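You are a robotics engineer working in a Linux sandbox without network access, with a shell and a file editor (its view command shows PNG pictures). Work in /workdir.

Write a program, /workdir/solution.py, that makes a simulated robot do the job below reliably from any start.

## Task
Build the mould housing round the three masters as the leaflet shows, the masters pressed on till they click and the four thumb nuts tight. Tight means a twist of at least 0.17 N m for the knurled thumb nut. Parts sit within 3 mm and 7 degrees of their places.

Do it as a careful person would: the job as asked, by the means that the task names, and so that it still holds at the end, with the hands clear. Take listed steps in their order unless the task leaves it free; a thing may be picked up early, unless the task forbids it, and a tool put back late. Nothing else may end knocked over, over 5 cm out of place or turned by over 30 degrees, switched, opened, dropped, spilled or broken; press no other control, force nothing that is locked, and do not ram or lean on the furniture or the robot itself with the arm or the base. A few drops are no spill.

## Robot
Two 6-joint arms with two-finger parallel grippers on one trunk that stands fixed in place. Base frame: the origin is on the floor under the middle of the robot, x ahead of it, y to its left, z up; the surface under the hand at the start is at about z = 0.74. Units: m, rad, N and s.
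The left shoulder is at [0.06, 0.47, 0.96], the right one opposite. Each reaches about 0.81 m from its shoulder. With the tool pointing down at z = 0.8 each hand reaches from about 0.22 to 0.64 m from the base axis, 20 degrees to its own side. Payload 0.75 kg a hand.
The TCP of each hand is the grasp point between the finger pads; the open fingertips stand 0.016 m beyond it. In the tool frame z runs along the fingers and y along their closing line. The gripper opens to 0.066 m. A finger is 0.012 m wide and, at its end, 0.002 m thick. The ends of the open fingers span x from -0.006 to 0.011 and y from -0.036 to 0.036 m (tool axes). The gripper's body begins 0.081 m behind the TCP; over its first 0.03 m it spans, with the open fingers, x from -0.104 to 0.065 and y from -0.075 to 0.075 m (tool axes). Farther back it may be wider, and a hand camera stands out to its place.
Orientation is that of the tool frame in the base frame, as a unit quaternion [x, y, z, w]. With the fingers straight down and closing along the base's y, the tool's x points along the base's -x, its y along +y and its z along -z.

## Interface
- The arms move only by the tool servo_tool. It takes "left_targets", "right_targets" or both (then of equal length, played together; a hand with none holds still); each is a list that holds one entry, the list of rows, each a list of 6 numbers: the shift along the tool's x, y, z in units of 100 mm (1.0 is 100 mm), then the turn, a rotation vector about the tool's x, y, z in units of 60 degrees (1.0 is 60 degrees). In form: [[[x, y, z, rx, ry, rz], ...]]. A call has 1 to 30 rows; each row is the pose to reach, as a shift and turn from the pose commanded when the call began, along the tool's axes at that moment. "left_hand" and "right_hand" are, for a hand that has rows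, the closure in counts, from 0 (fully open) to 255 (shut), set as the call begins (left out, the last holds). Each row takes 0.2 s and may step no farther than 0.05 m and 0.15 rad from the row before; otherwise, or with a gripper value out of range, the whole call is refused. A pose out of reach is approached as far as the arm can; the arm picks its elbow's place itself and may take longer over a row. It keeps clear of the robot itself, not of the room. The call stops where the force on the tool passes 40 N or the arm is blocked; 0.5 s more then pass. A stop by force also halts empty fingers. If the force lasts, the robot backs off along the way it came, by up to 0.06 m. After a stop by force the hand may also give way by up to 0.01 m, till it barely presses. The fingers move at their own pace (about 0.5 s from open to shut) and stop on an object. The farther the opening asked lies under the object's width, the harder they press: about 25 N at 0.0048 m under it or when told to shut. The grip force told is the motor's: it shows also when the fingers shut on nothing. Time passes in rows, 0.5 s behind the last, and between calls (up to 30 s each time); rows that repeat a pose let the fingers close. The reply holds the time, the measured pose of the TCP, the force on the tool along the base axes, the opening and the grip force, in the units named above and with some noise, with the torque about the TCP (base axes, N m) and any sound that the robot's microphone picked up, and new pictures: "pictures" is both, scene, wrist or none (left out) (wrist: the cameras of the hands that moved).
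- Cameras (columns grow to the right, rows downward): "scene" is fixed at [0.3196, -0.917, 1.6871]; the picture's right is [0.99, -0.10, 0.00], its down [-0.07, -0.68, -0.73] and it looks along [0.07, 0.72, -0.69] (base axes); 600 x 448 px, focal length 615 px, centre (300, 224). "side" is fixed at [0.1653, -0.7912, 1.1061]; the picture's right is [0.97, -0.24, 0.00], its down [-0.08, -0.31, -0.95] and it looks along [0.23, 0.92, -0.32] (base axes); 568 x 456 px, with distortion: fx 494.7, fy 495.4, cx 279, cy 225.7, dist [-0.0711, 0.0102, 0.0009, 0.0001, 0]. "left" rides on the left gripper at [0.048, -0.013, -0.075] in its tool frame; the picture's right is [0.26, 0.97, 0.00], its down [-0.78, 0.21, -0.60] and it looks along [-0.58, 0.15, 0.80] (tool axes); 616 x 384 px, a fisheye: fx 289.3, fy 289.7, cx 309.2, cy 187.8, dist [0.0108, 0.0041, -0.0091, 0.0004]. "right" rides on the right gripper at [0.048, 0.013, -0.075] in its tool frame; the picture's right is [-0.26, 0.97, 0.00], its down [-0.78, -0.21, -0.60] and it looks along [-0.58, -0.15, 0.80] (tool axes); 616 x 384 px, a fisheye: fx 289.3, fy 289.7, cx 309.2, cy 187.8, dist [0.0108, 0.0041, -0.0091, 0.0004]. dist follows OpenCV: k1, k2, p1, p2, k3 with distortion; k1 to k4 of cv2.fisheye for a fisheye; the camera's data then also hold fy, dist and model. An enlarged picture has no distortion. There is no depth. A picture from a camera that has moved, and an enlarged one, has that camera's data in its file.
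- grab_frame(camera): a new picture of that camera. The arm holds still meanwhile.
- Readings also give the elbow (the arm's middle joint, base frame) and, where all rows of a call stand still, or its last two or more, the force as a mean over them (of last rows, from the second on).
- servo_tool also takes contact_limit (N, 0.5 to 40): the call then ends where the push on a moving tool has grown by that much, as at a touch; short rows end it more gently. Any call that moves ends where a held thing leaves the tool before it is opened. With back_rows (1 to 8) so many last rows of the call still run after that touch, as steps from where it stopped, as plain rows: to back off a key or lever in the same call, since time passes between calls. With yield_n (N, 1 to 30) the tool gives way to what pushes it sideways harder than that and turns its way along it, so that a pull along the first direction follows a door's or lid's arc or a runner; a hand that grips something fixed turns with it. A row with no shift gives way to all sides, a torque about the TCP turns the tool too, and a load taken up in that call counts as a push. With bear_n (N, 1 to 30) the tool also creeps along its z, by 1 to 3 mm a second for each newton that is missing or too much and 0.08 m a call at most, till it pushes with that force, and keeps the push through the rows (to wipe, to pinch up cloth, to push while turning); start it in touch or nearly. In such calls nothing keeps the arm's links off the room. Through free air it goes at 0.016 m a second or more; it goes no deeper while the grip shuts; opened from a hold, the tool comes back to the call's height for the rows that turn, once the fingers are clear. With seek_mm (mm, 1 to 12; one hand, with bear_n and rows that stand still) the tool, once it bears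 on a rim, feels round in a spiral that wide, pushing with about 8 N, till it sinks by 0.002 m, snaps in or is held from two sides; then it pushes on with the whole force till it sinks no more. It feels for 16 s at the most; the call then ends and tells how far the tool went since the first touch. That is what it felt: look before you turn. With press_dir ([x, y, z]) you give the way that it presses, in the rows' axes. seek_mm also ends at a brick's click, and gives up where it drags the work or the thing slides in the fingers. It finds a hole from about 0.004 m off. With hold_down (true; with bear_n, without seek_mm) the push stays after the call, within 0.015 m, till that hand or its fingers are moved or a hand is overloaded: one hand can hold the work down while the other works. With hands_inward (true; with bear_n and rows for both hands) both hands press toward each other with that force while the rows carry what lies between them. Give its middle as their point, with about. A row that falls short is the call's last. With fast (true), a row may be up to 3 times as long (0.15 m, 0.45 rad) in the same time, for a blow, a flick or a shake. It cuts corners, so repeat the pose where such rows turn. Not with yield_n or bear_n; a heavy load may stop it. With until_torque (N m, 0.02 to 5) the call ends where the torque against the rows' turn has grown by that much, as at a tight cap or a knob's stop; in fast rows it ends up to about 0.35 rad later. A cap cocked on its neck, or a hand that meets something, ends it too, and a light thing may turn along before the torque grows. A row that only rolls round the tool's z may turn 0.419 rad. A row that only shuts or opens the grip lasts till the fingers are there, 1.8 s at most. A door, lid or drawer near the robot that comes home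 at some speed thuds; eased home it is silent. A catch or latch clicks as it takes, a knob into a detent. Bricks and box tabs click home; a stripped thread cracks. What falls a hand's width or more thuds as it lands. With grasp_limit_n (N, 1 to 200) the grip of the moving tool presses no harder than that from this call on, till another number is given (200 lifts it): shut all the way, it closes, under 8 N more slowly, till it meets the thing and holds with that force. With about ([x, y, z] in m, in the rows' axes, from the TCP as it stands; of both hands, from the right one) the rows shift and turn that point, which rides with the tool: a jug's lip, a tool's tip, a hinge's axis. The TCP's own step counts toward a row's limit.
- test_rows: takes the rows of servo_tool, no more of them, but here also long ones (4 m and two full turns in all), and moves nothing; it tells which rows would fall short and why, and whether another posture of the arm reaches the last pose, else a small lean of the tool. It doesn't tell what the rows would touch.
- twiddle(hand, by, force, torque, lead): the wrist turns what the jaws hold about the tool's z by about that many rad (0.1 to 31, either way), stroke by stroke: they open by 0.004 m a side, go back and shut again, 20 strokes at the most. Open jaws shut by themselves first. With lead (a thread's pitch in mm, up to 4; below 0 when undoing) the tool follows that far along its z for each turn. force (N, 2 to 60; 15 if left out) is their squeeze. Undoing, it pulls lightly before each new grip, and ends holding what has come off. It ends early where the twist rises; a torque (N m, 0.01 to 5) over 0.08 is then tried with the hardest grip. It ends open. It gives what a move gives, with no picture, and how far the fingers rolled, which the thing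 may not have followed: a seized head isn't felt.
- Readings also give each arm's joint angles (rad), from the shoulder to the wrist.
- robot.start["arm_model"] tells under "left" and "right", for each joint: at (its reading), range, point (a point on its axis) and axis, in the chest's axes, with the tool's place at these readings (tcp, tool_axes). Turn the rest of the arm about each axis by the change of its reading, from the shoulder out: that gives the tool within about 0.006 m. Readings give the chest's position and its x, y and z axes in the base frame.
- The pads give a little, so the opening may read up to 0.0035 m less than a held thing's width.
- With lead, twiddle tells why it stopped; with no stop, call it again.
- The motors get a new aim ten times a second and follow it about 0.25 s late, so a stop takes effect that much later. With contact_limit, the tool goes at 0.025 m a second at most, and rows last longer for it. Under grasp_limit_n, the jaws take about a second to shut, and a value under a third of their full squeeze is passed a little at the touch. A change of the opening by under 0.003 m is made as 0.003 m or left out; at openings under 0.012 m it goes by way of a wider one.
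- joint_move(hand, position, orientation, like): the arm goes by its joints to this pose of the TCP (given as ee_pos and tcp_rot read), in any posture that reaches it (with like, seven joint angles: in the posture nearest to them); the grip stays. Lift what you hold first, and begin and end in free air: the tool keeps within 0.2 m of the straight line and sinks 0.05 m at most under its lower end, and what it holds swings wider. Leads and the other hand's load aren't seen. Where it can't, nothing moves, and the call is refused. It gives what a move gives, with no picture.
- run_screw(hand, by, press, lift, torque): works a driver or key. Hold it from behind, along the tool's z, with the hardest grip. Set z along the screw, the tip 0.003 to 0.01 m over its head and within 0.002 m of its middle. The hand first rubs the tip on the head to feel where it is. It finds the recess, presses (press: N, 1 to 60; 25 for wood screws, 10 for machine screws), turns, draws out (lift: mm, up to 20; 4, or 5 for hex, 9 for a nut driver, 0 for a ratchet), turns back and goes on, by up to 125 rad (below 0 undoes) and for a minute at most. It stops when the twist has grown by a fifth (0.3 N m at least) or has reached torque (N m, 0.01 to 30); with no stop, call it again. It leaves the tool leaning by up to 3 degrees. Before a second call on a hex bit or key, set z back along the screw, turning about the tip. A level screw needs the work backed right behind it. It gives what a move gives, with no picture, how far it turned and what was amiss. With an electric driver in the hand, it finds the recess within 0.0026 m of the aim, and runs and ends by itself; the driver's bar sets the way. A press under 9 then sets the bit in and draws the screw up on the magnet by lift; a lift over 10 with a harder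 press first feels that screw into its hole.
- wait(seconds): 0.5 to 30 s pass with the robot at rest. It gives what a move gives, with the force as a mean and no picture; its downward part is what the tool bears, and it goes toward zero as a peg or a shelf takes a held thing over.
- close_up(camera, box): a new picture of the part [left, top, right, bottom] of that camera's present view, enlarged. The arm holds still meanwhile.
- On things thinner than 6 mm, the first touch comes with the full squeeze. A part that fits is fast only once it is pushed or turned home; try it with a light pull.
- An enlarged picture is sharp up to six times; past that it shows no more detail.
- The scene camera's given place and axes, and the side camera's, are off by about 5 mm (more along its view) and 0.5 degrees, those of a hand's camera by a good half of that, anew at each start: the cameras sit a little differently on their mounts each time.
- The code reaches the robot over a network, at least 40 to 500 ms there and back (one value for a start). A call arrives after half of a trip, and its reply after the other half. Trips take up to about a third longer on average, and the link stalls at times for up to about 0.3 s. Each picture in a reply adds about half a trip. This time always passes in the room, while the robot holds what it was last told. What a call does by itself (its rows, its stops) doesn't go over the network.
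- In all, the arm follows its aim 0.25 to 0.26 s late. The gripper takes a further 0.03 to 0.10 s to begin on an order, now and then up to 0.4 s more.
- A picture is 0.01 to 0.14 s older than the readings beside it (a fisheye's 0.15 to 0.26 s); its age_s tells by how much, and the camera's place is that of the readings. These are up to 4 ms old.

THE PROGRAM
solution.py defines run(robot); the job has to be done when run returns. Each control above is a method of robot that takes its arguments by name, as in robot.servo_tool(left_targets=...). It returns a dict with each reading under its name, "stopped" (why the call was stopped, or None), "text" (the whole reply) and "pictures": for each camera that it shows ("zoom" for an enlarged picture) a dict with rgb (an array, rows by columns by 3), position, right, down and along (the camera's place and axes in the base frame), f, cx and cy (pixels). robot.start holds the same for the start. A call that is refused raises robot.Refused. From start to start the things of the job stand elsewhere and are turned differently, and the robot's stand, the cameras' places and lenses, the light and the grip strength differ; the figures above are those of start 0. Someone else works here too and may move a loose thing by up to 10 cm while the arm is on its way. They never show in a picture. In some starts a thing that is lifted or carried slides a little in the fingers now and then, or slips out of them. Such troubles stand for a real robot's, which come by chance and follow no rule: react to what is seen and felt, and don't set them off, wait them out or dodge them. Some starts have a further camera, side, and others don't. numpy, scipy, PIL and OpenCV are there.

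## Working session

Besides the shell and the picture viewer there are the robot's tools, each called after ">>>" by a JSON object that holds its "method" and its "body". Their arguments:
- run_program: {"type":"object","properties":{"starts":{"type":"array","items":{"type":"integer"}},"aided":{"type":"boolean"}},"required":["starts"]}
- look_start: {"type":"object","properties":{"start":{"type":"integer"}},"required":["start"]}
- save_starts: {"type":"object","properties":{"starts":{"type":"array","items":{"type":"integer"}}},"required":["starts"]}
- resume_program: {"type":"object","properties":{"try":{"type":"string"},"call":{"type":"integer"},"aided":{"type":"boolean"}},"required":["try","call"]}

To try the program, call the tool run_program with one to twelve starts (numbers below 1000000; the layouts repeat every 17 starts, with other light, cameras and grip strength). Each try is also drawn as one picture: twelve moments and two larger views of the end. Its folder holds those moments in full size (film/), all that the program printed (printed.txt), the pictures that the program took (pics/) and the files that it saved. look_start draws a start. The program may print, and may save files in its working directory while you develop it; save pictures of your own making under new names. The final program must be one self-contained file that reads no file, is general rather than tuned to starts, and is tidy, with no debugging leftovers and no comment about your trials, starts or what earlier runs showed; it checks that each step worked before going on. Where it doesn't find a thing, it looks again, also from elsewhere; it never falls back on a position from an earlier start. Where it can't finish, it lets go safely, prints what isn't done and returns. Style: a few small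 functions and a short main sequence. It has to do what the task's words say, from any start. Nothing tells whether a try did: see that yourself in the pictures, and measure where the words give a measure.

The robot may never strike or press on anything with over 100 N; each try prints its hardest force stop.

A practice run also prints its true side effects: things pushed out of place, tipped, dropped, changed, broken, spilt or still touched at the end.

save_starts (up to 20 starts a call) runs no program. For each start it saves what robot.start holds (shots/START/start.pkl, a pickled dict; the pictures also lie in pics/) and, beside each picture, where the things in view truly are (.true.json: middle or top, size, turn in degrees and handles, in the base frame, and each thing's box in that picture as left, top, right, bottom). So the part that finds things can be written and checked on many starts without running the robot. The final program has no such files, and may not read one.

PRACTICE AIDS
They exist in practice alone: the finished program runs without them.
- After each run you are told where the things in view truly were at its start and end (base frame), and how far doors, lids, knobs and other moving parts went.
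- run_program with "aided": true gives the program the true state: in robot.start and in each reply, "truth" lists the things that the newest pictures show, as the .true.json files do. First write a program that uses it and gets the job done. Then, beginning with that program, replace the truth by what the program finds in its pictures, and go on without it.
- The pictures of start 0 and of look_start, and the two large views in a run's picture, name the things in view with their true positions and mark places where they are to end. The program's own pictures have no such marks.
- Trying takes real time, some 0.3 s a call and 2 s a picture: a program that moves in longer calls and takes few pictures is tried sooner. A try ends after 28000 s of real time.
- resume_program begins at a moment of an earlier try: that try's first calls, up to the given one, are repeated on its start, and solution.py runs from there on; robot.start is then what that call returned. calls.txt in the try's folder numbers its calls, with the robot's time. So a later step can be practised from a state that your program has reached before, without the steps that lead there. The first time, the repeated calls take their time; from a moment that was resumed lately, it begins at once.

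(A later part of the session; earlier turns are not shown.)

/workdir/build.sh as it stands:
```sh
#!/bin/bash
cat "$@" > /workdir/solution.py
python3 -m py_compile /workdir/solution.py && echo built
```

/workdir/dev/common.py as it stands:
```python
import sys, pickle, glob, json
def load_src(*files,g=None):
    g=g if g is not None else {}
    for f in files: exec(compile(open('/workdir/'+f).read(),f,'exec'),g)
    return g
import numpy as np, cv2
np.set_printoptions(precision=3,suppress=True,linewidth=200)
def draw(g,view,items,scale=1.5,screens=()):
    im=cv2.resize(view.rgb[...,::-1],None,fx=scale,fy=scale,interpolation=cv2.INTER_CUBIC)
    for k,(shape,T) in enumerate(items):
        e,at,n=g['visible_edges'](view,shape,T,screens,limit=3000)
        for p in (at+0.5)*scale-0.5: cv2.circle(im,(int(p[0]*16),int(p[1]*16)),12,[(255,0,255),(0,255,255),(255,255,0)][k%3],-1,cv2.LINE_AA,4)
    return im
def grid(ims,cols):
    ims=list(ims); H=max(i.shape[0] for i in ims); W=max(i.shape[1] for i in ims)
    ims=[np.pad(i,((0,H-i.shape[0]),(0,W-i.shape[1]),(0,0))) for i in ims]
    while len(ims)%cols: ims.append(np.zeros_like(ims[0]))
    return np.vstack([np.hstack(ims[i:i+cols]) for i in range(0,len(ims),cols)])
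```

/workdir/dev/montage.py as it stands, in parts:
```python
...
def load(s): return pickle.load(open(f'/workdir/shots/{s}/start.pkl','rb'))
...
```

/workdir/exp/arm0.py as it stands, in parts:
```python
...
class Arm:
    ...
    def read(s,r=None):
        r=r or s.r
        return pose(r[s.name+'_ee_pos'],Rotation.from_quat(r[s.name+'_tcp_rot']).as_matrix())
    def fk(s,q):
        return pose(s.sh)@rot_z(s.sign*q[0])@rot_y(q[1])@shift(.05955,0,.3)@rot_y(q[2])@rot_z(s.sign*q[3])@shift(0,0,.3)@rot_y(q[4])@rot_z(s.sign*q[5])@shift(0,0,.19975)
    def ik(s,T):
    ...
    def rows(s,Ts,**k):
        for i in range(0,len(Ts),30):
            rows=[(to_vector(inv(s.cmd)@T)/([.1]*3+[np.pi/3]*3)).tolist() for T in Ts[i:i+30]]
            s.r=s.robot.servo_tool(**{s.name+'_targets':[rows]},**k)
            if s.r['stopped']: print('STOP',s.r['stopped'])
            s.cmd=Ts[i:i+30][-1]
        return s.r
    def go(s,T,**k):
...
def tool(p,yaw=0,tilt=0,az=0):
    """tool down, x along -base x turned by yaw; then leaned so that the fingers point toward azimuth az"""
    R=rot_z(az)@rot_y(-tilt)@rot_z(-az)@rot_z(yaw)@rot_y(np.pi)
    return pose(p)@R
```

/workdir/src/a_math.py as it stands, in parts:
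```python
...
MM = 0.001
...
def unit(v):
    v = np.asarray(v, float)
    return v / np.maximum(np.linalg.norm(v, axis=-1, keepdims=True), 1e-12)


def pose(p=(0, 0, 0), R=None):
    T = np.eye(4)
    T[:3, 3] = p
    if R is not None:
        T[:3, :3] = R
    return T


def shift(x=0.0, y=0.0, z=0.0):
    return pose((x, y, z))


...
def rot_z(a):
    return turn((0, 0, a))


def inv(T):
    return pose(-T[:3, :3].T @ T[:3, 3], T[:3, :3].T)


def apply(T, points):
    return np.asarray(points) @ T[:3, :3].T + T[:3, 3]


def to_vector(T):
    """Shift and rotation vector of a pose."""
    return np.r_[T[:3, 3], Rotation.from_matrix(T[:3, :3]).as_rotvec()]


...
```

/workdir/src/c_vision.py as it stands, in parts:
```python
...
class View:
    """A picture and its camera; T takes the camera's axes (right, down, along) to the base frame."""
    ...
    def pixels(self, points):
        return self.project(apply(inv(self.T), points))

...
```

```bash
cd /workdir; cat dev/dyn4.py dev/plot.py; cat > dev/dyn5.py <<'E'
from common import *
from plot import *
load_src('src/a_math.py','exp/arm0.py',g=globals())
st,log=pickle.load(open('/workdir/runs/008_start5/log.pkl','rb'))
class FR: start=st
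for k,n in enumerate(('left','right')):
    a=Arm(FR,n)
    C=np.array([to_vector(inv(a.fk(log[0]['qc'][k]))@a.fk(l['qc'][k])) for l in log])*1000
    M=np.array([to_vector(inv(a.fk(log[0]['qc'][k]))@a.read(l['r'])) for l in log])*1000
    if k==0:
        for j in (0,1,2,5):
            print('joint',j)
            for i in range(48*j,48*j+48,2): print(C[i].round(1),M[i].round(1))
E
cd dev; python3 dyn5.py
```

```text
from cal1 import *
import plot
st,log=pickle.load(open(glob.glob('/workdir/runs/008*/log.pkl')[0],'rb'))
def best_q(a,r):
    qj=np.array(r[a.name+'_joint angles'])[J6]; F,T=chain(a.sign,qj); Tr=a.read(r)
    J=np.array([np.r_[np.cross(ax,T[:3,3]-p),ax] for p,ax in F]).T
    e=np.r_[Tr[:3,3]-T[:3,3],to_vector(pose(R=Tr[:3,:3]@T[:3,:3].T))[3:]]
    W=np.diag([1/.00012]*3+[1/.001]*3)
    return qj+np.linalg.lstsq(np.r_[W@J,np.eye(6)/.0006],np.r_[W@e,np.zeros(6)],rcond=None)[0]
for k,n in enumerate(('left','right')):
    a=Arm(FR,n); Q=np.array([best_q(a,l['r']) for l in log]); C=np.array([l['qc'][k] for l in log]); c0=C[-1]
    plot.save(f'/workdir/out/j_{n}.png',[plot.panel([(C[:,j]-c0[j])*1000,(Q[:,j]-c0[j])*1000,(C[:,j]-Q[:,j])*1000],w=1800,h=190,ylim=(-25,25),title=f'J{j} cmd, meas, diff') for j in range(6)])
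import numpy as np, cv2
COL=[(200,60,0),(0,120,255),(0,150,0),(0,0,220),(160,0,160),(0,160,160),(80,80,80)]
def panel(series,w=1400,h=170,ylim=None,title='',lines=True):
    im=np.full((h,w,3),255,np.uint8)
    S=[(np.arange(len(s)),np.asarray(s,float)) if not isinstance(s,tuple) else (np.asarray(s[0],float),np.asarray(s[1],float)) for s in series]
    x0=min(s[0].min() for s in S); x1=max(s[0].max() for s in S)+1e-9
    y0,y1=ylim or (min(np.nanmin(s[1]) for s in S),max(np.nanmax(s[1]) for s in S)+1e-9)
    X=lambda x:(50+(x-x0)/(x1-x0)*(w-60)); Y=lambda y:(h-14-(y-y0)/(y1-y0)*(h-24))
    def ticks(a,b,n):
        st=10**np.floor(np.log10((b-a)/n)); st*=[k for k in (1,2,5,10) if st*k>=(b-a)/n][0]
        return np.arange(np.ceil(a/st),np.floor(b/st)+1)*st
    for y in ticks(y0,y1,6):
        cv2.line(im,(50,int(Y(y))),(w,int(Y(y))),(215,215,215) if abs(y)>1e-12 else (140,140,140)); cv2.putText(im,'%g'%round(y,6),(2,int(Y(y))+4),0,0.38,(0,0,0))
    for x in ticks(x0,x1,max(3,w//110)):
        cv2.line(im,(int(X(x)),0),(int(X(x)),h-14),(230,230,230)); cv2.putText(im,'%g'%round(x,6),(int(X(x))-8,h-2),0,0.38,(0,0,0))
    for k,(x,y) in enumerate(S):
        ok=np.isfinite(y); P=np.c_[X(x[ok]),np.clip(Y(y[ok]),-999,9999)].astype(np.int32)
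        if lines: cv2.polylines(im,[P],False,COL[k%7],1,cv2.LINE_AA)
        for p in P: cv2.circle(im,tuple(map(int,p)),2,COL[k%7],-1)
    cv2.putText(im,title,(56,12),0,0.45,(0,0,0))
    return im
def save(f,panels,cols=1):
    while len(panels)%cols: panels.append(np.full_like(panels[0],255))
    cv2.imwrite(f,np.vstack([np.hstack(panels[i:i+cols]) for i in range(0,len(panels),cols)]))
joint 0
[0. 0. 0. 0. 0. 0.] [ 0.9 -2.4 -3.4  5.  -2.1 -3.9]
[ 1.  -1.2 -0.   0.7  0.6  2.9] [ 1.  -2.1 -3.2  3.7 -1.5  2.3]
[ 2.  -2.4 -0.   1.4  1.1  5.7] [ 1.1 -2.1 -2.9  5.5  0.7  1.8]
[ 3.1 -3.6 -0.   2.   1.7  8.6] [ 1.6 -1.9 -2.3  3.5  0.7  2.1]
[ 4.1 -4.8 -0.   2.7  2.3 11.5] [ 3.4 -3.5 -2.4  5.7  4.9  3.4]
[ 5.1 -6.  -0.   3.4  2.9 14.3] [ 4.3 -4.  -2.   4.   7.1  5.4]
[ 5.1 -6.  -0.   3.4  2.9 14.3] [ 4.3 -5.  -2.1  4.4  5.5  9.6]
[ 4.1 -4.8 -0.   2.7  2.3 11.5] [ 4.5 -5.1 -1.9  4.4  5.5  9.6]
[ 3.1 -3.6 -0.   2.   1.7  8.6] [ 4.1 -4.8 -1.8  2.9  3.9 14. ]
[ 2.  -2.4 -0.   1.4  1.1  5.7] [ 3.5 -4.8 -1.6  4.6 -0.7 10.2]
[ 1.  -1.2 -0.   0.7  0.6  2.9] [ 2.6 -3.8 -1.3  4.2 -0.7  8.2]
[0. 0. 0. 0. 0. 0.] [ 2.4 -1.9 -1.4  3.5  6.7  1.5]
[-1.   1.2  0.  -0.7 -0.6 -2.9] [ 0.8 -0.5 -1.8  3.5  8.6  1.3]
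[-2.   2.4  0.  -1.4 -1.1 -5.7] [-0.1 -0.3 -1.8  1.5  6.7  1.7]
[-3.   3.6 -0.  -2.  -1.7 -8.6] [-1.6  0.8 -1.8  1.1  2.3 -1.8]
[ -4.1   4.8  -0.   -2.7  -2.3 -11.5] [-3.4  1.4 -1.4  3.  -4.  -3.5]
[ -5.1   6.   -0.   -3.4  -2.9 -14.3] [-3.4  1.7 -1.1  3.  -4.  -3.5]
[ -6.1   7.3  -0.   -4.1  -3.4 -17.2] [-4.4  3.3 -1.1  2.5 -4.4 -7.4]
[ -6.1   7.3  -0.   -4.1  -3.4 -17.2] [ -4.8   4.7  -1.3  -4.   -0.6 -11.1]
[ -5.1   6.   -0.   -3.4  -2.9 -14.3] [ -4.7   5.1  -1.2  -6.2   1.2 -13. ]
[ -4.1   4.8  -0.   -2.7  -2.3 -11.5] [ -4.4   3.8  -1.1  -0.5   1.  -15.7]
[-3.   3.6 -0.  -2.  -1.7 -8.6] [ -4.6   3.6  -0.9   1.4  -1.  -15.7]
[-2.   2.4  0.  -1.4 -1.1 -5.7] [ -3.8   4.4   0.3   1.4  -1.  -15.7]
[-1.   1.2  0.  -0.7 -0.6 -2.9] [-2.7  3.   0.6  2.1 -0.4 -9.8]
joint 1
[-0.   1.   1.5 -2.3  2.  -1.4] [-1.1  3.6  0.5 -3.8  5.5 -9.7]
[ 1.   1.8  4.3 -6.2  6.6 -1.4] [-1.7  2.9  0.9  0.1  1.6 -9.8]
[  2.    2.7   7.2 -10.   11.1  -1.4] [-0.4  4.   4.7 -5.7  7.9 -7.7]
[  3.    3.5  10.1 -13.9  15.7  -1.4] [ 0.3  4.6  7.  -7.7  9.9 -7.6]
[  4.    4.4  13.  -17.8  20.3  -1.4] [ 1.3  4.6  9.9 -9.5 14.  -5.8]
[  5.    5.3  15.8 -21.7  24.9  -1.4] [  2.7   5.6  12.1 -15.4  20.4  -3.7]
[  5.    5.3  15.8 -21.7  24.9  -1.4] [  3.    5.8  12.9 -17.3  22.4  -3.7]
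[  4.    4.4  13.  -17.8  20.3  -1.4] [  4.4   6.3  13.3 -21.3  26.3  -3.6]
[  3.    3.5  10.1 -13.9  15.7  -1.4] [  4.4   5.5  13.  -17.3  24.4  -3.9]
[  2.    2.7   7.2 -10.   11.1  -1.4] [  3.3   5.8  12.7 -19.3  22.4  -3.5]
[ 1.   1.8  4.3 -6.2  6.6 -1.4] [  3.9   6.   12.2 -21.5  24.2  -5.4]
[-0.   1.   1.5 -2.3  2.  -1.4] [  2.9   5.1  11.8 -17.6  20.2  -5.5]
[-1.   0.2 -1.5  1.6 -2.6 -1.4] [  1.5   3.6   7.8 -11.4  14.   -5.6]
[-2.  -0.6 -4.4  5.5 -7.1 -1.4] [ 1.3  3.1  5.4 -9.5 12.1 -5.6]
[ -2.9  -1.4  -7.3   9.4 -11.7  -1.5] [ 0.7  2.2  2.9 -5.5 10.1 -5.9]
[ -3.8  -2.2 -10.2  13.3 -16.3  -1.5] [-0.6  1.4 -1.5 -2.9  4.3 -1.6]
[ -4.8  -3.  -13.1  17.1 -20.9  -1.5] [-2.2  0.  -4.9  5.2 -1.9 -1.9]
[ -5.7  -3.8 -16.1  21.  -25.4  -1.5] [-2.9 -1.4 -7.7 11.1 -5.8 -2.2]
[ -5.7  -3.8 -16.1  21.  -25.4  -1.5] [-2.6 -1.3 -8.2 11.1 -3.8 -2.4]
[ -4.8  -3.  -13.1  17.1 -20.9  -1.5] [-3.3 -0.9 -8.8  9.2 -9.8 -1.6]
[ -3.8  -2.2 -10.2  13.3 -16.3  -1.5] [-2.9 -1.8 -8.9 10.9 -8.  -4. ]
[ -2.9  -1.4  -7.3   9.4 -11.7  -1.5] [-3.4 -1.8 -9.  10.9 -8.  -4. ]
[-2.  -0.6 -4.4  5.5 -7.1 -1.4] [-2.8 -1.1 -7.5  7.  -8.  -3.5]
[-1.   0.2 -1.5  1.6 -2.6 -1.4] [-2.8 -1.1 -5.   7.  -6.  -3.7]
joint 2
[ 0.4  1.4  0.7 -2.3  2.  -1.4] [-2.3 -0.5 -2.6  7.2 -5.8 -1.8]
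[ 2.2  2.9  2.1 -6.2  6.6 -1.4] [-0.2  1.1 -0.3  0.8  0.2 -3.6]
[  4.    4.4   3.5 -10.   11.1  -1.4] [ 1.6  2.6  0.  -5.1  8.1 -3.7]
[  5.7   5.9   4.8 -13.9  15.7  -1.4] [ 2.5  2.9  1.  -7.   8.5 -1.5]
[  7.6   7.4   6.2 -17.8  20.3  -1.4] [  5.4   5.6   2.9 -13.2  14.2  -3.4]
[  9.4   9.    7.5 -21.7  24.9  -1.4] [  9.2   8.8   7.2 -21.1  22.6  -1.3]
[  9.4   9.    7.5 -21.7  24.9  -1.4] [ 10.2   8.3   7.4 -15.6  26.1  -6.3]
[  7.6   7.4   6.2 -17.8  20.3  -1.4] [  9.4   8.2   6.1 -19.5  28.1  -6. ]
[  5.7   5.9   4.8 -13.9  15.7  -1.4] [  6.6   6.6   4.1 -17.1  20.6  -1.5]
[  4.    4.4   3.5 -10.   11.1  -1.4] [ 5.1  4.1  3.5 -7.3 16.2 -4.3]
[ 2.2  2.9  2.1 -6.2  6.6 -1.4] [ 5.   4.1  3.2 -9.2 16.2 -4. ]
[ 0.4  1.4  0.7 -2.3  2.  -1.4] [ 3.6  3.4  2.3 -7.  12.4 -1.9]
[-1.4 -0.2 -0.7  1.6 -2.6 -1.4] [ 1.3  1.6  0.5 -5.3 10.3 -3.9]
[-3.2 -1.7 -2.1  5.5 -7.1 -1.4] [-0.8  0.1 -1.2 -0.9  4.3 -1.8]
[ -4.9  -3.1  -3.5   9.4 -11.7  -1.5] [-2.6 -1.5 -2.   3.2 -1.9 -1.7]
[ -6.7  -4.6  -5.   13.3 -16.3  -1.5] [-4.4 -4.2 -4.7  8.9 -6.  -4. ]
[ -8.4  -6.1  -6.4  17.1 -20.9  -1.5] [ -6.   -4.7  -5.2   8.9 -10.   -3.6]
[-10.2  -7.6  -7.9  21.  -25.4  -1.5] [ -8.2  -6.9  -7.2  14.8 -14.3  -5.9]
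[-10.2  -7.6  -7.9  21.  -25.4  -1.5] [ -9.8  -7.9  -8.2  17.  -22.1  -3.3]
[ -8.4  -6.1  -6.4  17.1 -20.9  -1.5] [-10.3  -8.2  -7.3  20.9 -24.5  -5.6]
[ -6.7  -4.6  -5.   13.3 -16.3  -1.5] [ -8.7  -6.6  -5.7  17.  -22.1  -3.3]
[ -4.9  -3.1  -3.5   9.4 -11.7  -1.5] [ -5.6  -4.1  -4.7   8.9 -10.   -3.6]
[-3.2 -1.7 -2.1  5.5 -7.1 -1.4] [-4.  -2.9 -2.3  7.  -8.  -3.5]
[-1.4 -0.2 -0.7  1.6 -2.6 -1.4] [-2.  -2.5 -1.2  8.5 -2.4 -8.3]
joint 5
[-0.5  0.6  0.  -0.3 -0.3 -2.9] [ 0.9  0.9  1.6 -2.7  4.5  0.4]
[-0.5  0.6  0.  -0.3 -0.3 -5.9] [ 1.2  0.7  1.5 -2.9 10.2 -2.2]
[-0.5  0.6  0.  -0.3 -0.3 -8.9] [ 0.8  0.5  1.4 -1.1  8.1 -4.2]
[ -0.5   0.6   0.   -0.3  -0.3 -11.9] [ 0.7  0.4  1.2 -1.1  8.1 -4.2]
[ -0.5   0.6   0.   -0.3  -0.3 -14.9] [ 0.6  0.3  1.2 -1.1  8.1 -4.2]
[ -0.5   0.6   0.   -0.3  -0.3 -17.9] [ 0.6 -0.2  1.2  0.6  7.9 -6.4]
[ -0.5   0.6   0.   -0.3  -0.3 -17.9] [  0.4   0.1   1.2  -0.8   6.7 -18.3]
[ -0.5   0.6   0.   -0.3  -0.3 -14.9] [  0.4   0.1   1.1  -0.8   8.7 -18.4]
[ -0.5   0.6   0.   -0.3  -0.3 -11.9] [  0.2   0.1   1.1  -0.8   8.7 -18.4]
[-0.5  0.6  0.  -0.3 -0.3 -8.9] [  0.2   0.1   1.   -2.3   7.1 -14.1]
[-0.5  0.6  0.  -0.3 -0.3 -5.9] [  0.1   0.2   0.8  -2.1   7.3 -12.1]
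[-0.5  0.6  0.  -0.3 -0.3 -2.9] [ 0.2  0.3  0.7 -1.4  7.9 -6.2]
[-0.5  0.6  0.  -0.3 -0.3  0.1] [ 0.2  0.3  0.7 -1.4  7.9 -6.2]
[-0.5  0.6  0.  -0.3 -0.3  3.1] [-0.6 -0.4  1.4  3.   2.3 -2.1]
[-0.5  0.6  0.  -0.3 -0.3  6.1] [-0.6 -0.1  1.5  3.3  2.5 -0.1]
[-0.5  0.6  0.  -0.3 -0.3  9.1] [-0.3  0.   1.7  3.7  2.9  3.9]
[-0.5  0.6  0.  -0.3 -0.3 12.1] [ 0.  -0.   1.6 -0.   5.1  6.1]
[-0.5  0.6  0.  -0.3 -0.3 15.1] [ 0.  -0.   1.6  2.4  5.5  9.8]
[-0.5  0.6  0.  -0.3 -0.3 15.1] [ 0.3  0.2  1.5  0.5  5.5 10.1]
[-0.5  0.6  0.  -0.3 -0.3 12.1] [ 0.   0.5  1.5 -1.1  3.9 14.4]
[-0.5  0.6  0.  -0.3 -0.3  9.1] [ 0.1  0.4  1.5 -1.1  3.9 14.4]
[-0.5  0.6  0.  -0.3 -0.3  6.1] [ 0.3  0.1  1.5  0.5  5.5 10.1]
[-0.5  0.6  0.  -0.3 -0.3  3.1] [ 0.8  0.4  1.5 -1.7  7.3  8.1]
[-0.5  0.6  0.  -0.3 -0.3  0.1] [ 0.7  0.3  1.4 -1.7  7.3  8.1]
```

```bash
cd /workdir; cat > exp/parts.py <<'E'
def run(robot):
    rng=np.random.default_rng(1)
    arms={n:Arm(robot,n) for n in ('left','right')}
    truth=robot.start['truth']; log=[]
    park=lambda a: tool([.25,-a.sign*.42,1.0],yaw=0)
    if 'side' in robot.start['pictures']:
        a=arms['right']; arms['left'].go(park(arms['left']))
        cam=robot.start['pictures']['side']; e=np.array(cam['position'])
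        p=np.array([.42,-.2,1.0]); az=np.arctan2(*(p-e)[[1,0]])
        for hand in (0,255):
            for k in (0,1,-1,-2):
                d=unit(p-e); z=unit(np.cross(d,np.cross(d,[0,0,1.])))
                R=np.c_[-d,np.cross(z,-d),z]
                T=pose(p,R)@rot_z(k*np.pi/2)
                if a.ik(T) is None: print('no',k); continue
                a.go(T,right_hand=hand); r=a.rows([T]*2)
                c=apply(inv(pose(e,np.c_[cam['right'],cam['down'],cam['along']])),apply(T,[0,0,-.07]))
                u=c[:2]/c[2]*cam['f']+[cam['cx'],cam['cy']]; h=.14/c[2]*cam['f']
                try:
                    z=robot.close_up(camera='side',box=[int(max(0,u[0]-h)),int(max(0,u[1]-h)),int(min(u[0]+h,cam['rgb'].shape[1])),int(min(u[1]+h,cam['rgb'].shape[0]))])
                    log.append(dict(what='hand',k=k,hand=hand,r=r,zoom=z['pictures']['zoom']))
                except Exception as ex: print(ex)
        a.rows([a.cmd],right_hand=0)
    frame=[t for t in truth if 'frame' in t['name']][0]['centre']
    seen=set()
    for n,a in arms.items():
        o=arms['right' if n=='left' else 'left']
        o.go(park(o))
        cam=np.array([.048,.013*a.sign,-.075])
        for t in truth:
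            c=np.array(t['centre'])
            key=(t['name'],round(t.get('tilt',0)/30))
            if (c[1]>-.04)!=(n=='left') or key in seen: continue
            seen.add(key)
            az0=np.arctan2(*(c-a.sh)[[1,0]])
            big=max(t['size'])>.07
            Ts=[]
            for it in range(20000):
                T=tool([0,0,0],yaw=az0+rng.uniform(-2.8,2.8),tilt=rng.uniform(0,.7),az=az0+rng.uniform(-3,3))
                d=rng.uniform(.18,.22) if big else rng.uniform(.14,.18)
                v=T[:3,:3]@unit(-cam)
                T[:3,3]=c-d*v-T[:3,:3]@cam
                q=a.ik(T)
                body=apply(T,[[x,y,z] for x in(-.11,.07) for y in (-.08,.08) for z in (-.07,-.12)])
                if q is None or body[:,2].min()<.85 or apply(T,[0,0,.016])[2]<.83 or body[:,0].max()>frame[0]+.11: continue
                Ts.append((q[5],v,T))
                if len(Ts)>60: break
            if not Ts: continue
            pick=[min(Ts,key=lambda x:x[1][2])]
            while len(pick)<6: pick.append(max(Ts,key=lambda x:min(np.linalg.norm(x[1]-y[1]) for y in pick)))
            pick.sort(key=lambda x:x[0])
            for _,v,T in pick:
                up=shift(z=.04)
                if a.ik(up@a.cmd) is not None and a.ik(up@T) is not None: a.go(up@a.cmd); a.go(up@T)
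                r=a.go(T); r=a.rows([T])
                p=robot.start['pictures'][n]
                z=robot.close_up(camera=n,box=[170,10,450,290] if big else [225,45,395,215])
                log.append(dict(what=t['name'],truth=t,arm=n,cmd=T,r=r,zoom=z['pictures']['zoom']))
    pickle.dump((robot.start,log),open('log.pkl','wb'))
E
./build.sh src/a_math.py exp/arm0.py exp/parts.py; python3 - <<'E'
import pickle
for s in range(17):
    st=pickle.load(open(f'/workdir/shots/{s}/start.pkl','rb')); print(s,[ (k,[round(x,2) for x in v['position']]) for k,v in st['pictures'].items() if k in('side','scene')])
import json
print(json.load(open('/workdir/shots/0/pics/000_scene.true.json')) if False else '')
E
ls shots/0 shots/0/pics
```

```text
built
0 [('scene', [np.float64(0.32), np.float64(-0.92), np.float64(1.69)]), ('side', [np.float64(0.17), np.float64(-0.79), np.float64(1.11)])]
1 [('scene', [np.float64(0.77), np.float64(-0.65), np.float64(1.37)]), ('side', [np.float64(0.2), np.float64(0.03), np.float64(1.81)])]
2 [('scene', [np.float64(0.66), np.float64(-0.33), np.float64(1.66)]), ('side', [np.float64(0.09), np.float64(-0.68), np.float64(1.15)])]
3 [('scene', [np.float64(0.53), np.float64(-0.63), np.float64(1.43)]), ('side', [np.float64(-0.48), np.float64(-1.17), np.float64(1.45)])]
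4 [('scene', [np.float64(-0.14), np.float64(-0.34), np.float64(1.53)]), ('side', [np.float64(0.19), np.float64(-0.75), np.float64(1.16)])]
5 [('scene', [np.float64(-0.32), np.float64(-0.95), np.float64(2.0)]), ('side', [np.float64(0.18), np.float64(-0.75), np.float64(1.22)])]
6 [('scene', [np.float64(0.89), np.float64(-0.5), np.float64(1.58)]), ('side', [np.float64(-0.36), np.float64(-0.5), np.float64(1.24)])]
7 [('scene', [np.float64(0.76), np.float64(-0.55), np.float64(1.5)]), ('side', [np.float64(0.04), np.float64(-0.74), np.float64(1.26)])]
8 [('scene', [np.float64(0.84), np.float64(-0.45), np.float64(1.58)]), ('side', [np.float64(0.19), np.float64(-0.87), np.float64(1.1)])]
9 [('scene', [np.float64(0.83), np.float64(-0.42), np.float64(1.6)]), ('side', [np.float64(-0.33), np.float64(-0.42), np.float64(1.19)])]
10 [('scene', [np.float64(0.59), np.float64(-0.47), np.float64(1.64)]), ('side', [np.float64(-0.53), np.float64(-1.07), np.float64(1.54)])]
11 [('scene', [np.float64(0.69), np.float64(-0.58), np.float64(1.45)]), ('side', [np.float64(-0.31), np.float64(-0.31), np.float64(1.22)])]
12 [('scene', [np.float64(0.21), np.float64(-0.62), np.float64(1.35)]), ('side', [np.float64(-0.04), np.float64(-1.37), np.float64(1.4)])]
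13 [('scene', [np.float64(0.92), np.float64(0.39), np.float64(1.52)]), ('side', [np.float64(0.4), np.float64(-0.82), np.float64(1.21)])]
14 [('scene', [np.float64(0.82), np.float64(-0.78), np.float64(1.68)]), ('side', [np.float64(-0.24), np.float64(-0.44), np.float64(1.28)])]
15 [('scene', [np.float64(0.68), np.float64(-0.44), np.float64(1.64)]), ('side', [np.float64(0.0), np.float64(-0.75), np.float64(1.27)])]
16 [('scene', [np.float64(0.34), np.float64(-0.54), np.float64(1.51)]), ('side', [np.float64(0.03), np.float64(-1.02), np.float64(1.12)])]

shots/0:
pics
start.pkl

shots/0/pics:
000_left.json
000_left.png
000_left.true.json
000_right.json
000_right.png
000_right.true.json
000_scene.json
000_scene.png
000_scene.true.json
000_side.json
000_side.png
000_side.true.json
```

>>> {"method": "run_program", "body": {"starts": [0,4,5], "aided": true}}

```text
start 0: the program ran to its end; ended at 366 s after 260 calls; force stops 0; side effects: none; picture: runs/009_start0/film.png
truly, at the start (base frame, m): slotted corner post middle [0.373, 0.266, 0.775], turned -26.0 degrees; slotted corner post middle [0.422, 0.323, 0.775], turned -89.0 degrees; slotted corner post middle [0.337, 0.173, 0.775], turned -44.0 degrees; slotted corner post middle [0.256, 0.027, 0.752], turned 28.0 degrees; long acrylic wall middle [0.55, -0.185, 0.773], turned -90.0 degrees; long acrylic wall middle [0.495, -0.185, 0.773], turned -90.0 degrees; short acrylic wall middle [0.44, -0.185, 0.773], turned -90.0 degrees; short acrylic wall middle [0.385, -0.185, 0.773], turned -90.0 degrees; black clamp frame middle [0.51, 0.27, 0.766], turned -90.0 degrees; orange egg master middle [0.339, -0.024, 0.762], turned -140.0 degrees; purple crystal master middle [0.363, 0.125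, 0.762], turned -96.0 degrees; red cone master middle [0.375, 0.028, 0.759], turned -31.0 degrees; knurled thumb nut middle [0.441, -0.086, 0.757], turned -24.0 degrees; knurled thumb nut middle [0.38, -0.097, 0.757], turned 117.0 degrees; knurled thumb nut middle [0.487, -0.296, 0.757], turned 159.0 degrees; knurled thumb nut middle [0.364, -0.339, 0.746], turned -122.0 degrees
truly, at the end (base frame, m): slotted corner post middle [0.373, 0.266, 0.775], turned -26.0 degrees; slotted corner post middle [0.422, 0.323, 0.775], turned -89.0 degrees; slotted corner post middle [0.337, 0.173, 0.775], turned -44.0 degrees; slotted corner post middle [0.256, 0.027, 0.752], turned 28.0 degrees; long acrylic wall middle [0.55, -0.185, 0.773], turned -90.0 degrees; long acrylic wall middle [0.495, -0.185, 0.773], turned -90.0 degrees; short acrylic wall middle [0.44, -0.185, 0.773], turned -90.0 degrees; short acrylic wall middle [0.385, -0.185, 0.773], turned -90.0 degrees; black clamp frame middle [0.51, 0.27, 0.766], turned -90.0 degrees; orange egg master middle [0.339, -0.024, 0.762], turned -140.0 degrees; purple crystal master middle [0.363, 0.125, 0.762], turned -96.0 degrees; red cone master middle [0.375, 0.028, 0.759], turned -31.0 degrees; knurled thumb nut middle [0.441, -0.086, 0.757], turned -24.0 degrees; knurled thumb nut middle [0.38, -0.097, 0.757], turned 117.0 degrees; knurled thumb nut middle [0.487, -0.296, 0.757], turned 159.0 degrees; knurled thumb nut middle [0.364, -0.339, 0.746], turned -122.0 degrees

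start 4: the program ran to its end; ended at 358 s after 273 calls; force stops 0; side effects: none; picture: runs/009_start4/film.png
truly, at the start (base frame, m): slotted corner post middle [0.402, 0.297, 0.775], turned 162.0 degrees; slotted corner post middle [0.401, 0.466, 0.752], turned -58.0 degrees; slotted corner post middle [0.628, 0.333, 0.752], turned -20.0 degrees; slotted corner post middle [0.58, 0.033, 0.775], turned -32.0 degrees; long acrylic wall middle [0.55, -0.135, 0.773], turned -90.0 degrees; long acrylic wall middle [0.495, -0.135, 0.773], turned -90.0 degrees; short acrylic wall middle [0.44, -0.135, 0.773], turned -90.0 degrees; short acrylic wall middle [0.385, -0.135, 0.773], turned -90.0 degrees; black clamp frame middle [0.51, 0.32, 0.766], turned -90.0 degrees; orange egg master middle [0.331, 0.038, 0.762], turned 150.0 degrees; purple crystal master middle [0.335, 0.19, 0.769], turned -90.0 degrees; red cone master middle [0.348, 0.091, 0.759], turned 101.0 degrees; knurled thumb nut middle [0.287, -0.204, 0.757], turned 175.0 degrees; knurled thumb nut middle [0.303, -0.075, 0.757], turned -11.0 degrees; knurled thumb nut middle [0.358, -0.301, 0.746], turned -40.0 degrees; knurled thumb nut middle [0.493, -0.261, 0.752], turned -180.0 degrees
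truly, at the end (base frame, m): slotted corner post middle [0.402, 0.297, 0.775], turned 162.0 degrees; slotted corner post middle [0.401, 0.466, 0.752], turned -58.0 degrees; slotted corner post middle [0.628, 0.333, 0.752], turned -20.0 degrees; slotted corner post middle [0.58, 0.033, 0.775], turned -32.0 degrees; long acrylic wall middle [0.55, -0.135, 0.773], turned -90.0 degrees; long acrylic wall middle [0.495, -0.135, 0.773], turned -90.0 degrees; short acrylic wall middle [0.44, -0.135, 0.773], turned -90.0 degrees; short acrylic wall middle [0.385, -0.135, 0.773], turned -90.0 degrees; black clamp frame middle [0.51, 0.32, 0.766], turned -90.0 degrees; orange egg master middle [0.331, 0.038, 0.762], turned 150.0 degrees; purple crystal master middle [0.335, 0.19, 0.769], turned -90.0 degrees; red cone master middle [0.348, 0.091, 0.759], turned 101.0 degrees; knurled thumb nut middle [0.287, -0.204, 0.757], turned 175.0 degrees; knurled thumb nut middle [0.303, -0.075, 0.757], turned -11.0 degrees; knurled thumb nut middle [0.358, -0.301, 0.746], turned -40.0 degrees; knurled thumb nut middle [0.493, -0.261, 0.752], turned -180.0 degrees

start 5: the program ran to its end; ended at 429 s after 275 calls; force stops 0; side effects: none; picture: runs/009_start5/film.png
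truly, at the start (base frame, m): slotted corner post middle [0.367, 0.268, 0.775], turned 154.0 degrees; slotted corner post middle [0.292, 0.23, 0.775], turned 177.0 degrees; slotted corner post middle [0.311, 0.42, 0.752], turned -179.0 degrees; slotted corner post middle [0.304, 0.182, 0.775], turned -175.0 degrees; long acrylic wall middle [0.55, -0.185, 0.773], turned -90.0 degrees; long acrylic wall middle [0.495, -0.185, 0.773], turned -90.0 degrees; short acrylic wall middle [0.44, -0.185, 0.773], turned -90.0 degrees; short acrylic wall middle [0.385, -0.185, 0.773], turned -90.0 degrees; black clamp frame middle [0.51, 0.27, 0.766], turned -90.0 degrees; orange egg master middle [0.335, 0.02, 0.768], turned -90.0 degrees; purple crystal master middle [0.371, 0.137, 0.762], turned -35.0 degrees; red cone master middle [0.335, 0.08, 0.769], turned -90.0 degrees; knurled thumb nut middle [0.315, -0.022, 0.757], turned -150.0 degrees; knurled thumb nut middle [0.275, 0.06, 0.749], turned 131.0 degrees; knurled thumb nut middle [0.416, -0.287, 0.757], turned -134.0 degrees; knurled thumb nut middle [0.293, -0.321, 0.752], turned 179.0 degrees
truly, at the end (base frame, m): slotted corner post middle [0.367, 0.268, 0.775], turned 154.0 degrees; slotted corner post middle [0.292, 0.23, 0.775], turned 177.0 degrees; slotted corner post middle [0.311, 0.42, 0.752], turned -179.0 degrees; slotted corner post middle [0.304, 0.182, 0.775], turned -175.0 degrees; long acrylic wall middle [0.55, -0.185, 0.773], turned -90.0 degrees; long acrylic wall middle [0.495, -0.185, 0.773], turned -90.0 degrees; short acrylic wall middle [0.44, -0.185, 0.773], turned -90.0 degrees; short acrylic wall middle [0.385, -0.185, 0.773], turned -90.0 degrees; black clamp frame middle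 [0.51, 0.27, 0.766], turned -90.0 degrees; orange egg master middle [0.335, 0.02, 0.768], turned -90.0 degrees; purple crystal master middle [0.371, 0.137, 0.762], turned -35.0 degrees; red cone master middle [0.335, 0.08, 0.769], turned -90.0 degrees; knurled thumb nut middle [0.315, -0.022, 0.757], turned -150.0 degrees; knurled thumb nut middle [0.275, 0.06, 0.749], turned 131.0 degrees; knurled thumb nut middle [0.416, -0.287, 0.757], turned -134.0 degrees; knurled thumb nut middle [0.293, -0.321, 0.752], turned 179.0 degrees
```

```bash
cd /workdir; cat > dev/show9.py <<'E'
from common import *
for s in (0,4,5):
    st,log=pickle.load(open(f'/workdir/runs/009_start{s}/log.pkl','rb'))
    print(s,[(i,l['what'][:12],l.get('truth',{}).get('tilt')) for i,l in enumerate(log) if i==0 or l['what']!=log[i-1]['what'] or l.get('truth')!=log[i-1].get('truth')])
    if s==0:
        cv2.imwrite('/workdir/out/a.png',grid([l['zoom']['rgb'][...,::-1] for l in log if l['what']=='hand'],3))
E
cd dev; python3 show9.py
```

```text
0 [(0, 'hand', None), (8, 'slotted corn', 0), (14, 'black clamp ', 0), (20, 'orange egg m', 105), (26, 'purple cryst', 90), (32, 'red cone mas', 108), (38, 'long acrylic', 0), (44, 'short acryli', 0), (50, 'knurled thum', 0)]
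4 [(0, 'hand', None), (8, 'slotted corn', 0), (14, 'black clamp ', 0), (20, 'orange egg m', 105), (26, 'purple cryst', 0), (32, 'red cone mas', 108), (38, 'long acrylic', 0), (44, 'short acryli', 0), (50, 'knurled thum', 0)]
5 [(0, 'hand', None), (8, 'slotted corn', 0), (14, 'black clamp ', 0), (20, 'orange egg m', 0), (26, 'purple cryst', 90), (32, 'red cone mas', 0), (38, 'knurled thum', 0), (44, 'long acrylic', 0), (50, 'short acryli', 0)]
```

View /workdir/out/a.png

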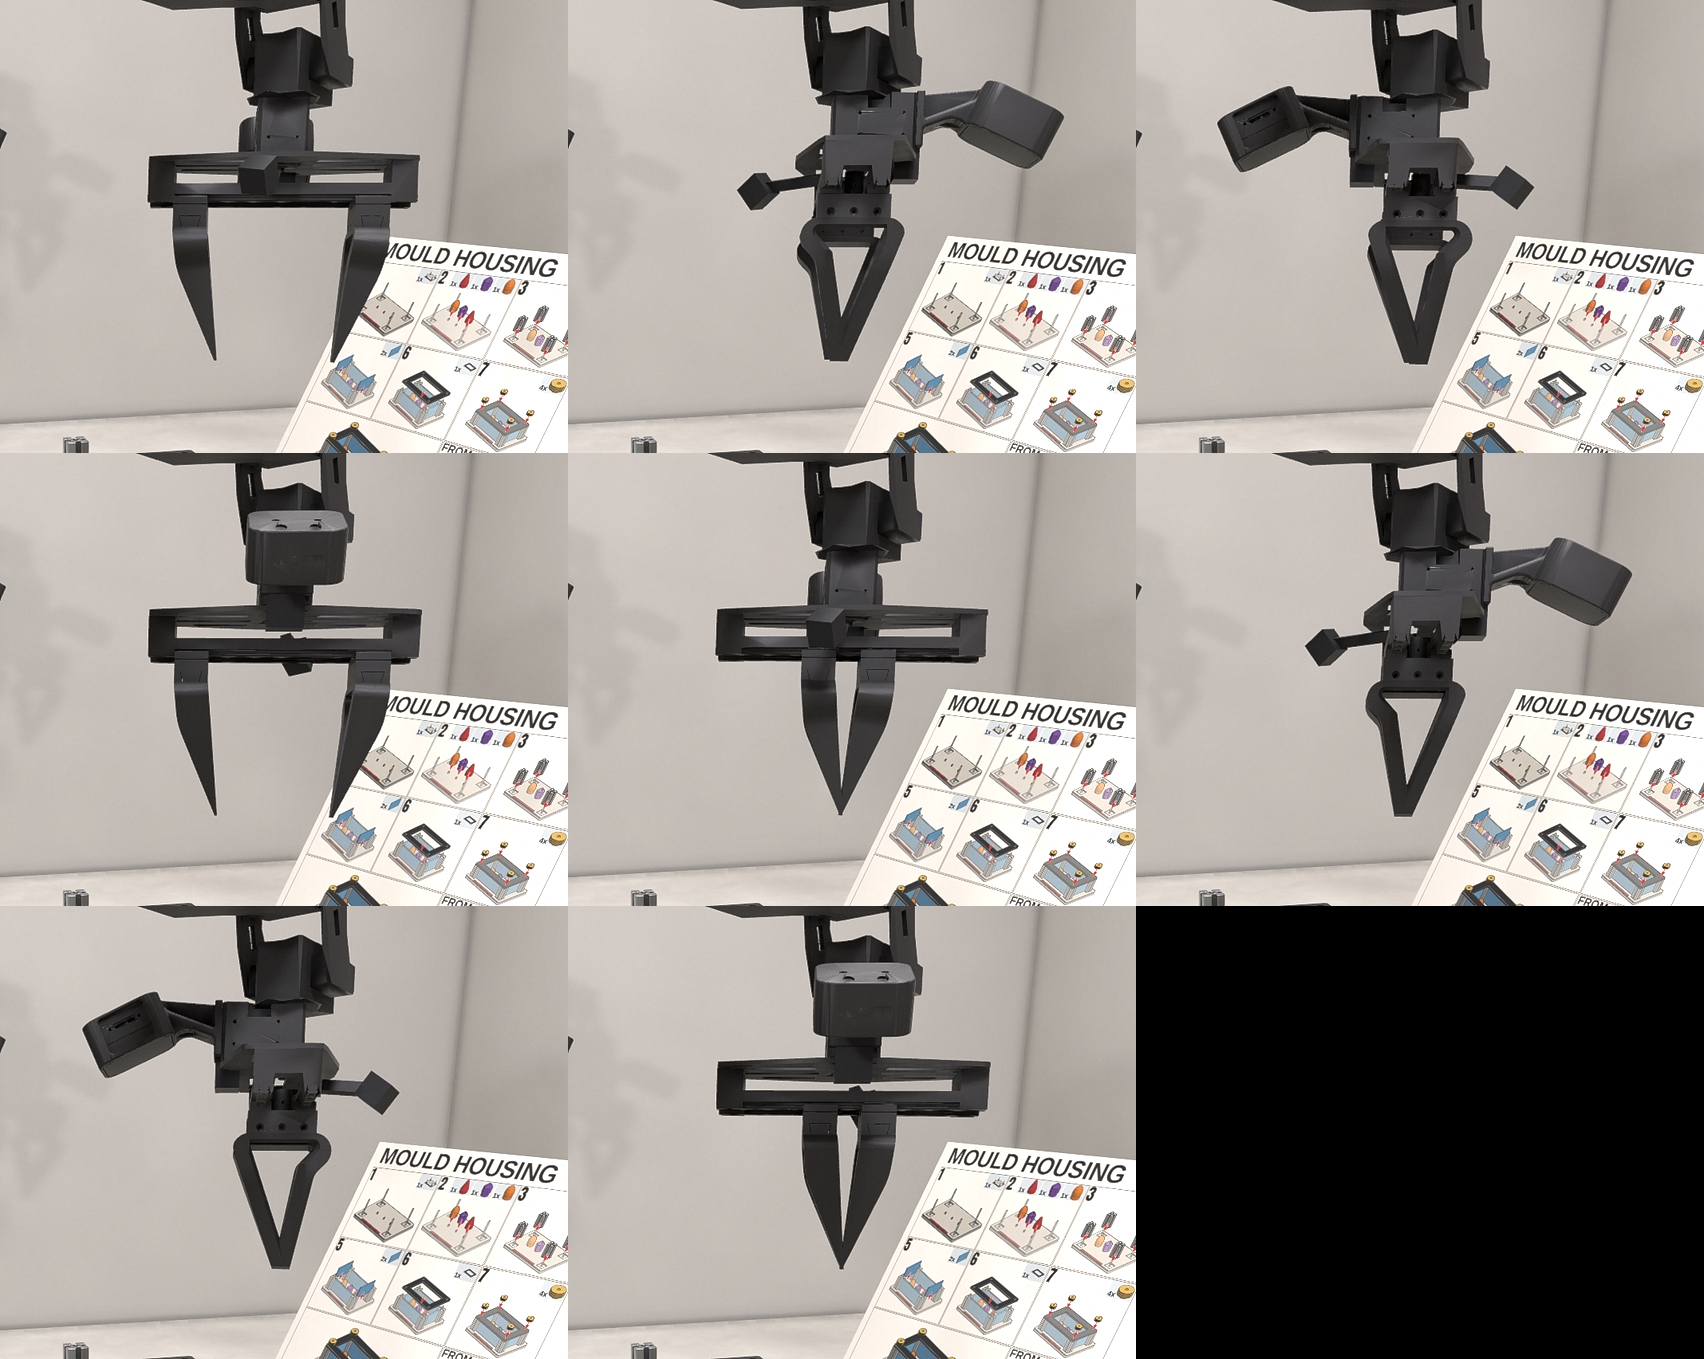

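```bash
cd /workdir; cat > dev/hand0.py <<'E'
from common import *
load_src('src/a_math.py','src/b_shapes.py','src/c_vision.py',g=globals())
st,log=pickle.load(open('/workdir/runs/009_start0/log.pkl','rb'))
ims=[]
for i in (0,2,4):
    l=log[i]; v=View(l['zoom']); r=l['r']
    T=pose(r['right_ee_pos'],Rotation.from_quat(r['right_tcp_rot']).as_matrix())
    s=3.5; u=np.arange(-115,115,1/s); w=np.arange(-190,30,1/s); U,W=np.meshgrid(u,w)
    P=np.stack([0*U,U,W] if l['k']==0 else [U,0*U,W],-1)*MM
    im=cv2.remap(v.rgb[...,::-1].copy(),v.pixels(apply(T,P)).astype(np.float32),None,cv2.INTER_CUBIC)
    im=(255*(im/255.)**.6).astype(np.uint8)
    for a in range(-110,115,10):
        cv2.line(im,(int((a+115)*s),0),(int((a+115)*s),9999),(0,0,255) if a%50==0 else (200,170,120),1)
    for a in range(-190,30,10):
        cv2.line(im,(0,int((a+190)*s)),(9999,int((a+190)*s)),(0,0,255) if a%50==0 else (200,170,120),1)
    ims.append(im); print(r['right_width'],l['k'])
cv2.imwrite('/workdir/out/a.png',grid(ims[:2],2))
E
cd dev; python3 hand0.py
```

```text
0.066 0
0.066 -1
0.0 0
```

View /workdir/out/a.png

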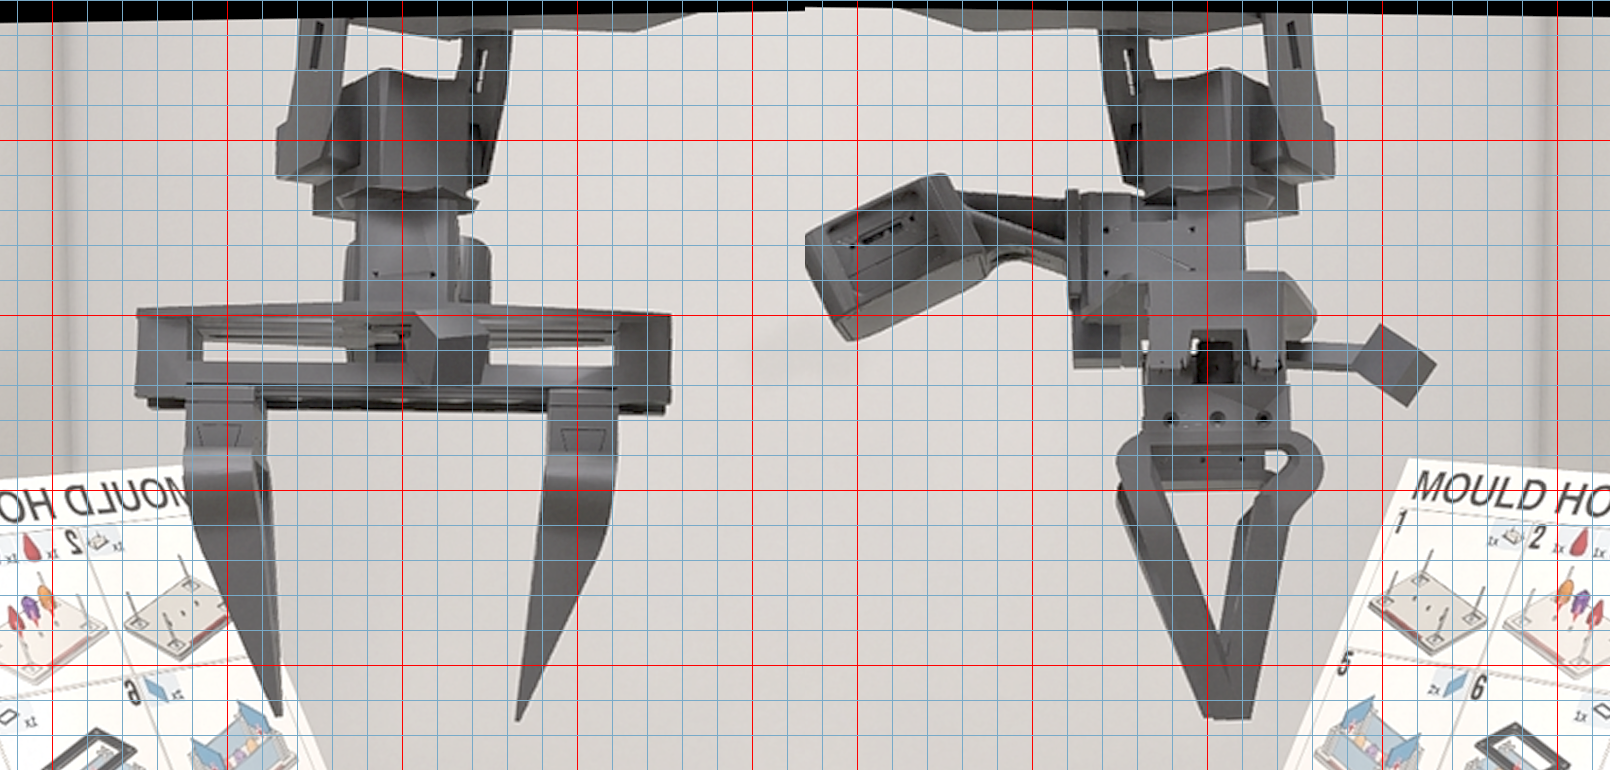

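```bash
cd /workdir; cat > dev/show9.py <<'E'
from common import *
L={s:pickle.load(open(f'/workdir/runs/009_start{s}/log.pkl','rb'))[1] for s in (0,4,5)}
sel=[(0,8),(0,9),(0,11),(0,20),(0,22),(0,24),(4,26),(0,26),(0,28),(0,32),(0,34),(5,32),(5,20),(0,50),(0,53)]
cv2.imwrite('/workdir/out/a.png',grid([cv2.resize(L[s][i]['zoom']['rgb'][...,::-1],(400,400),interpolation=cv2.INTER_AREA) for s,i in sel],5))
E
cd dev; python3 show9.py
```

```text
(no output)
```

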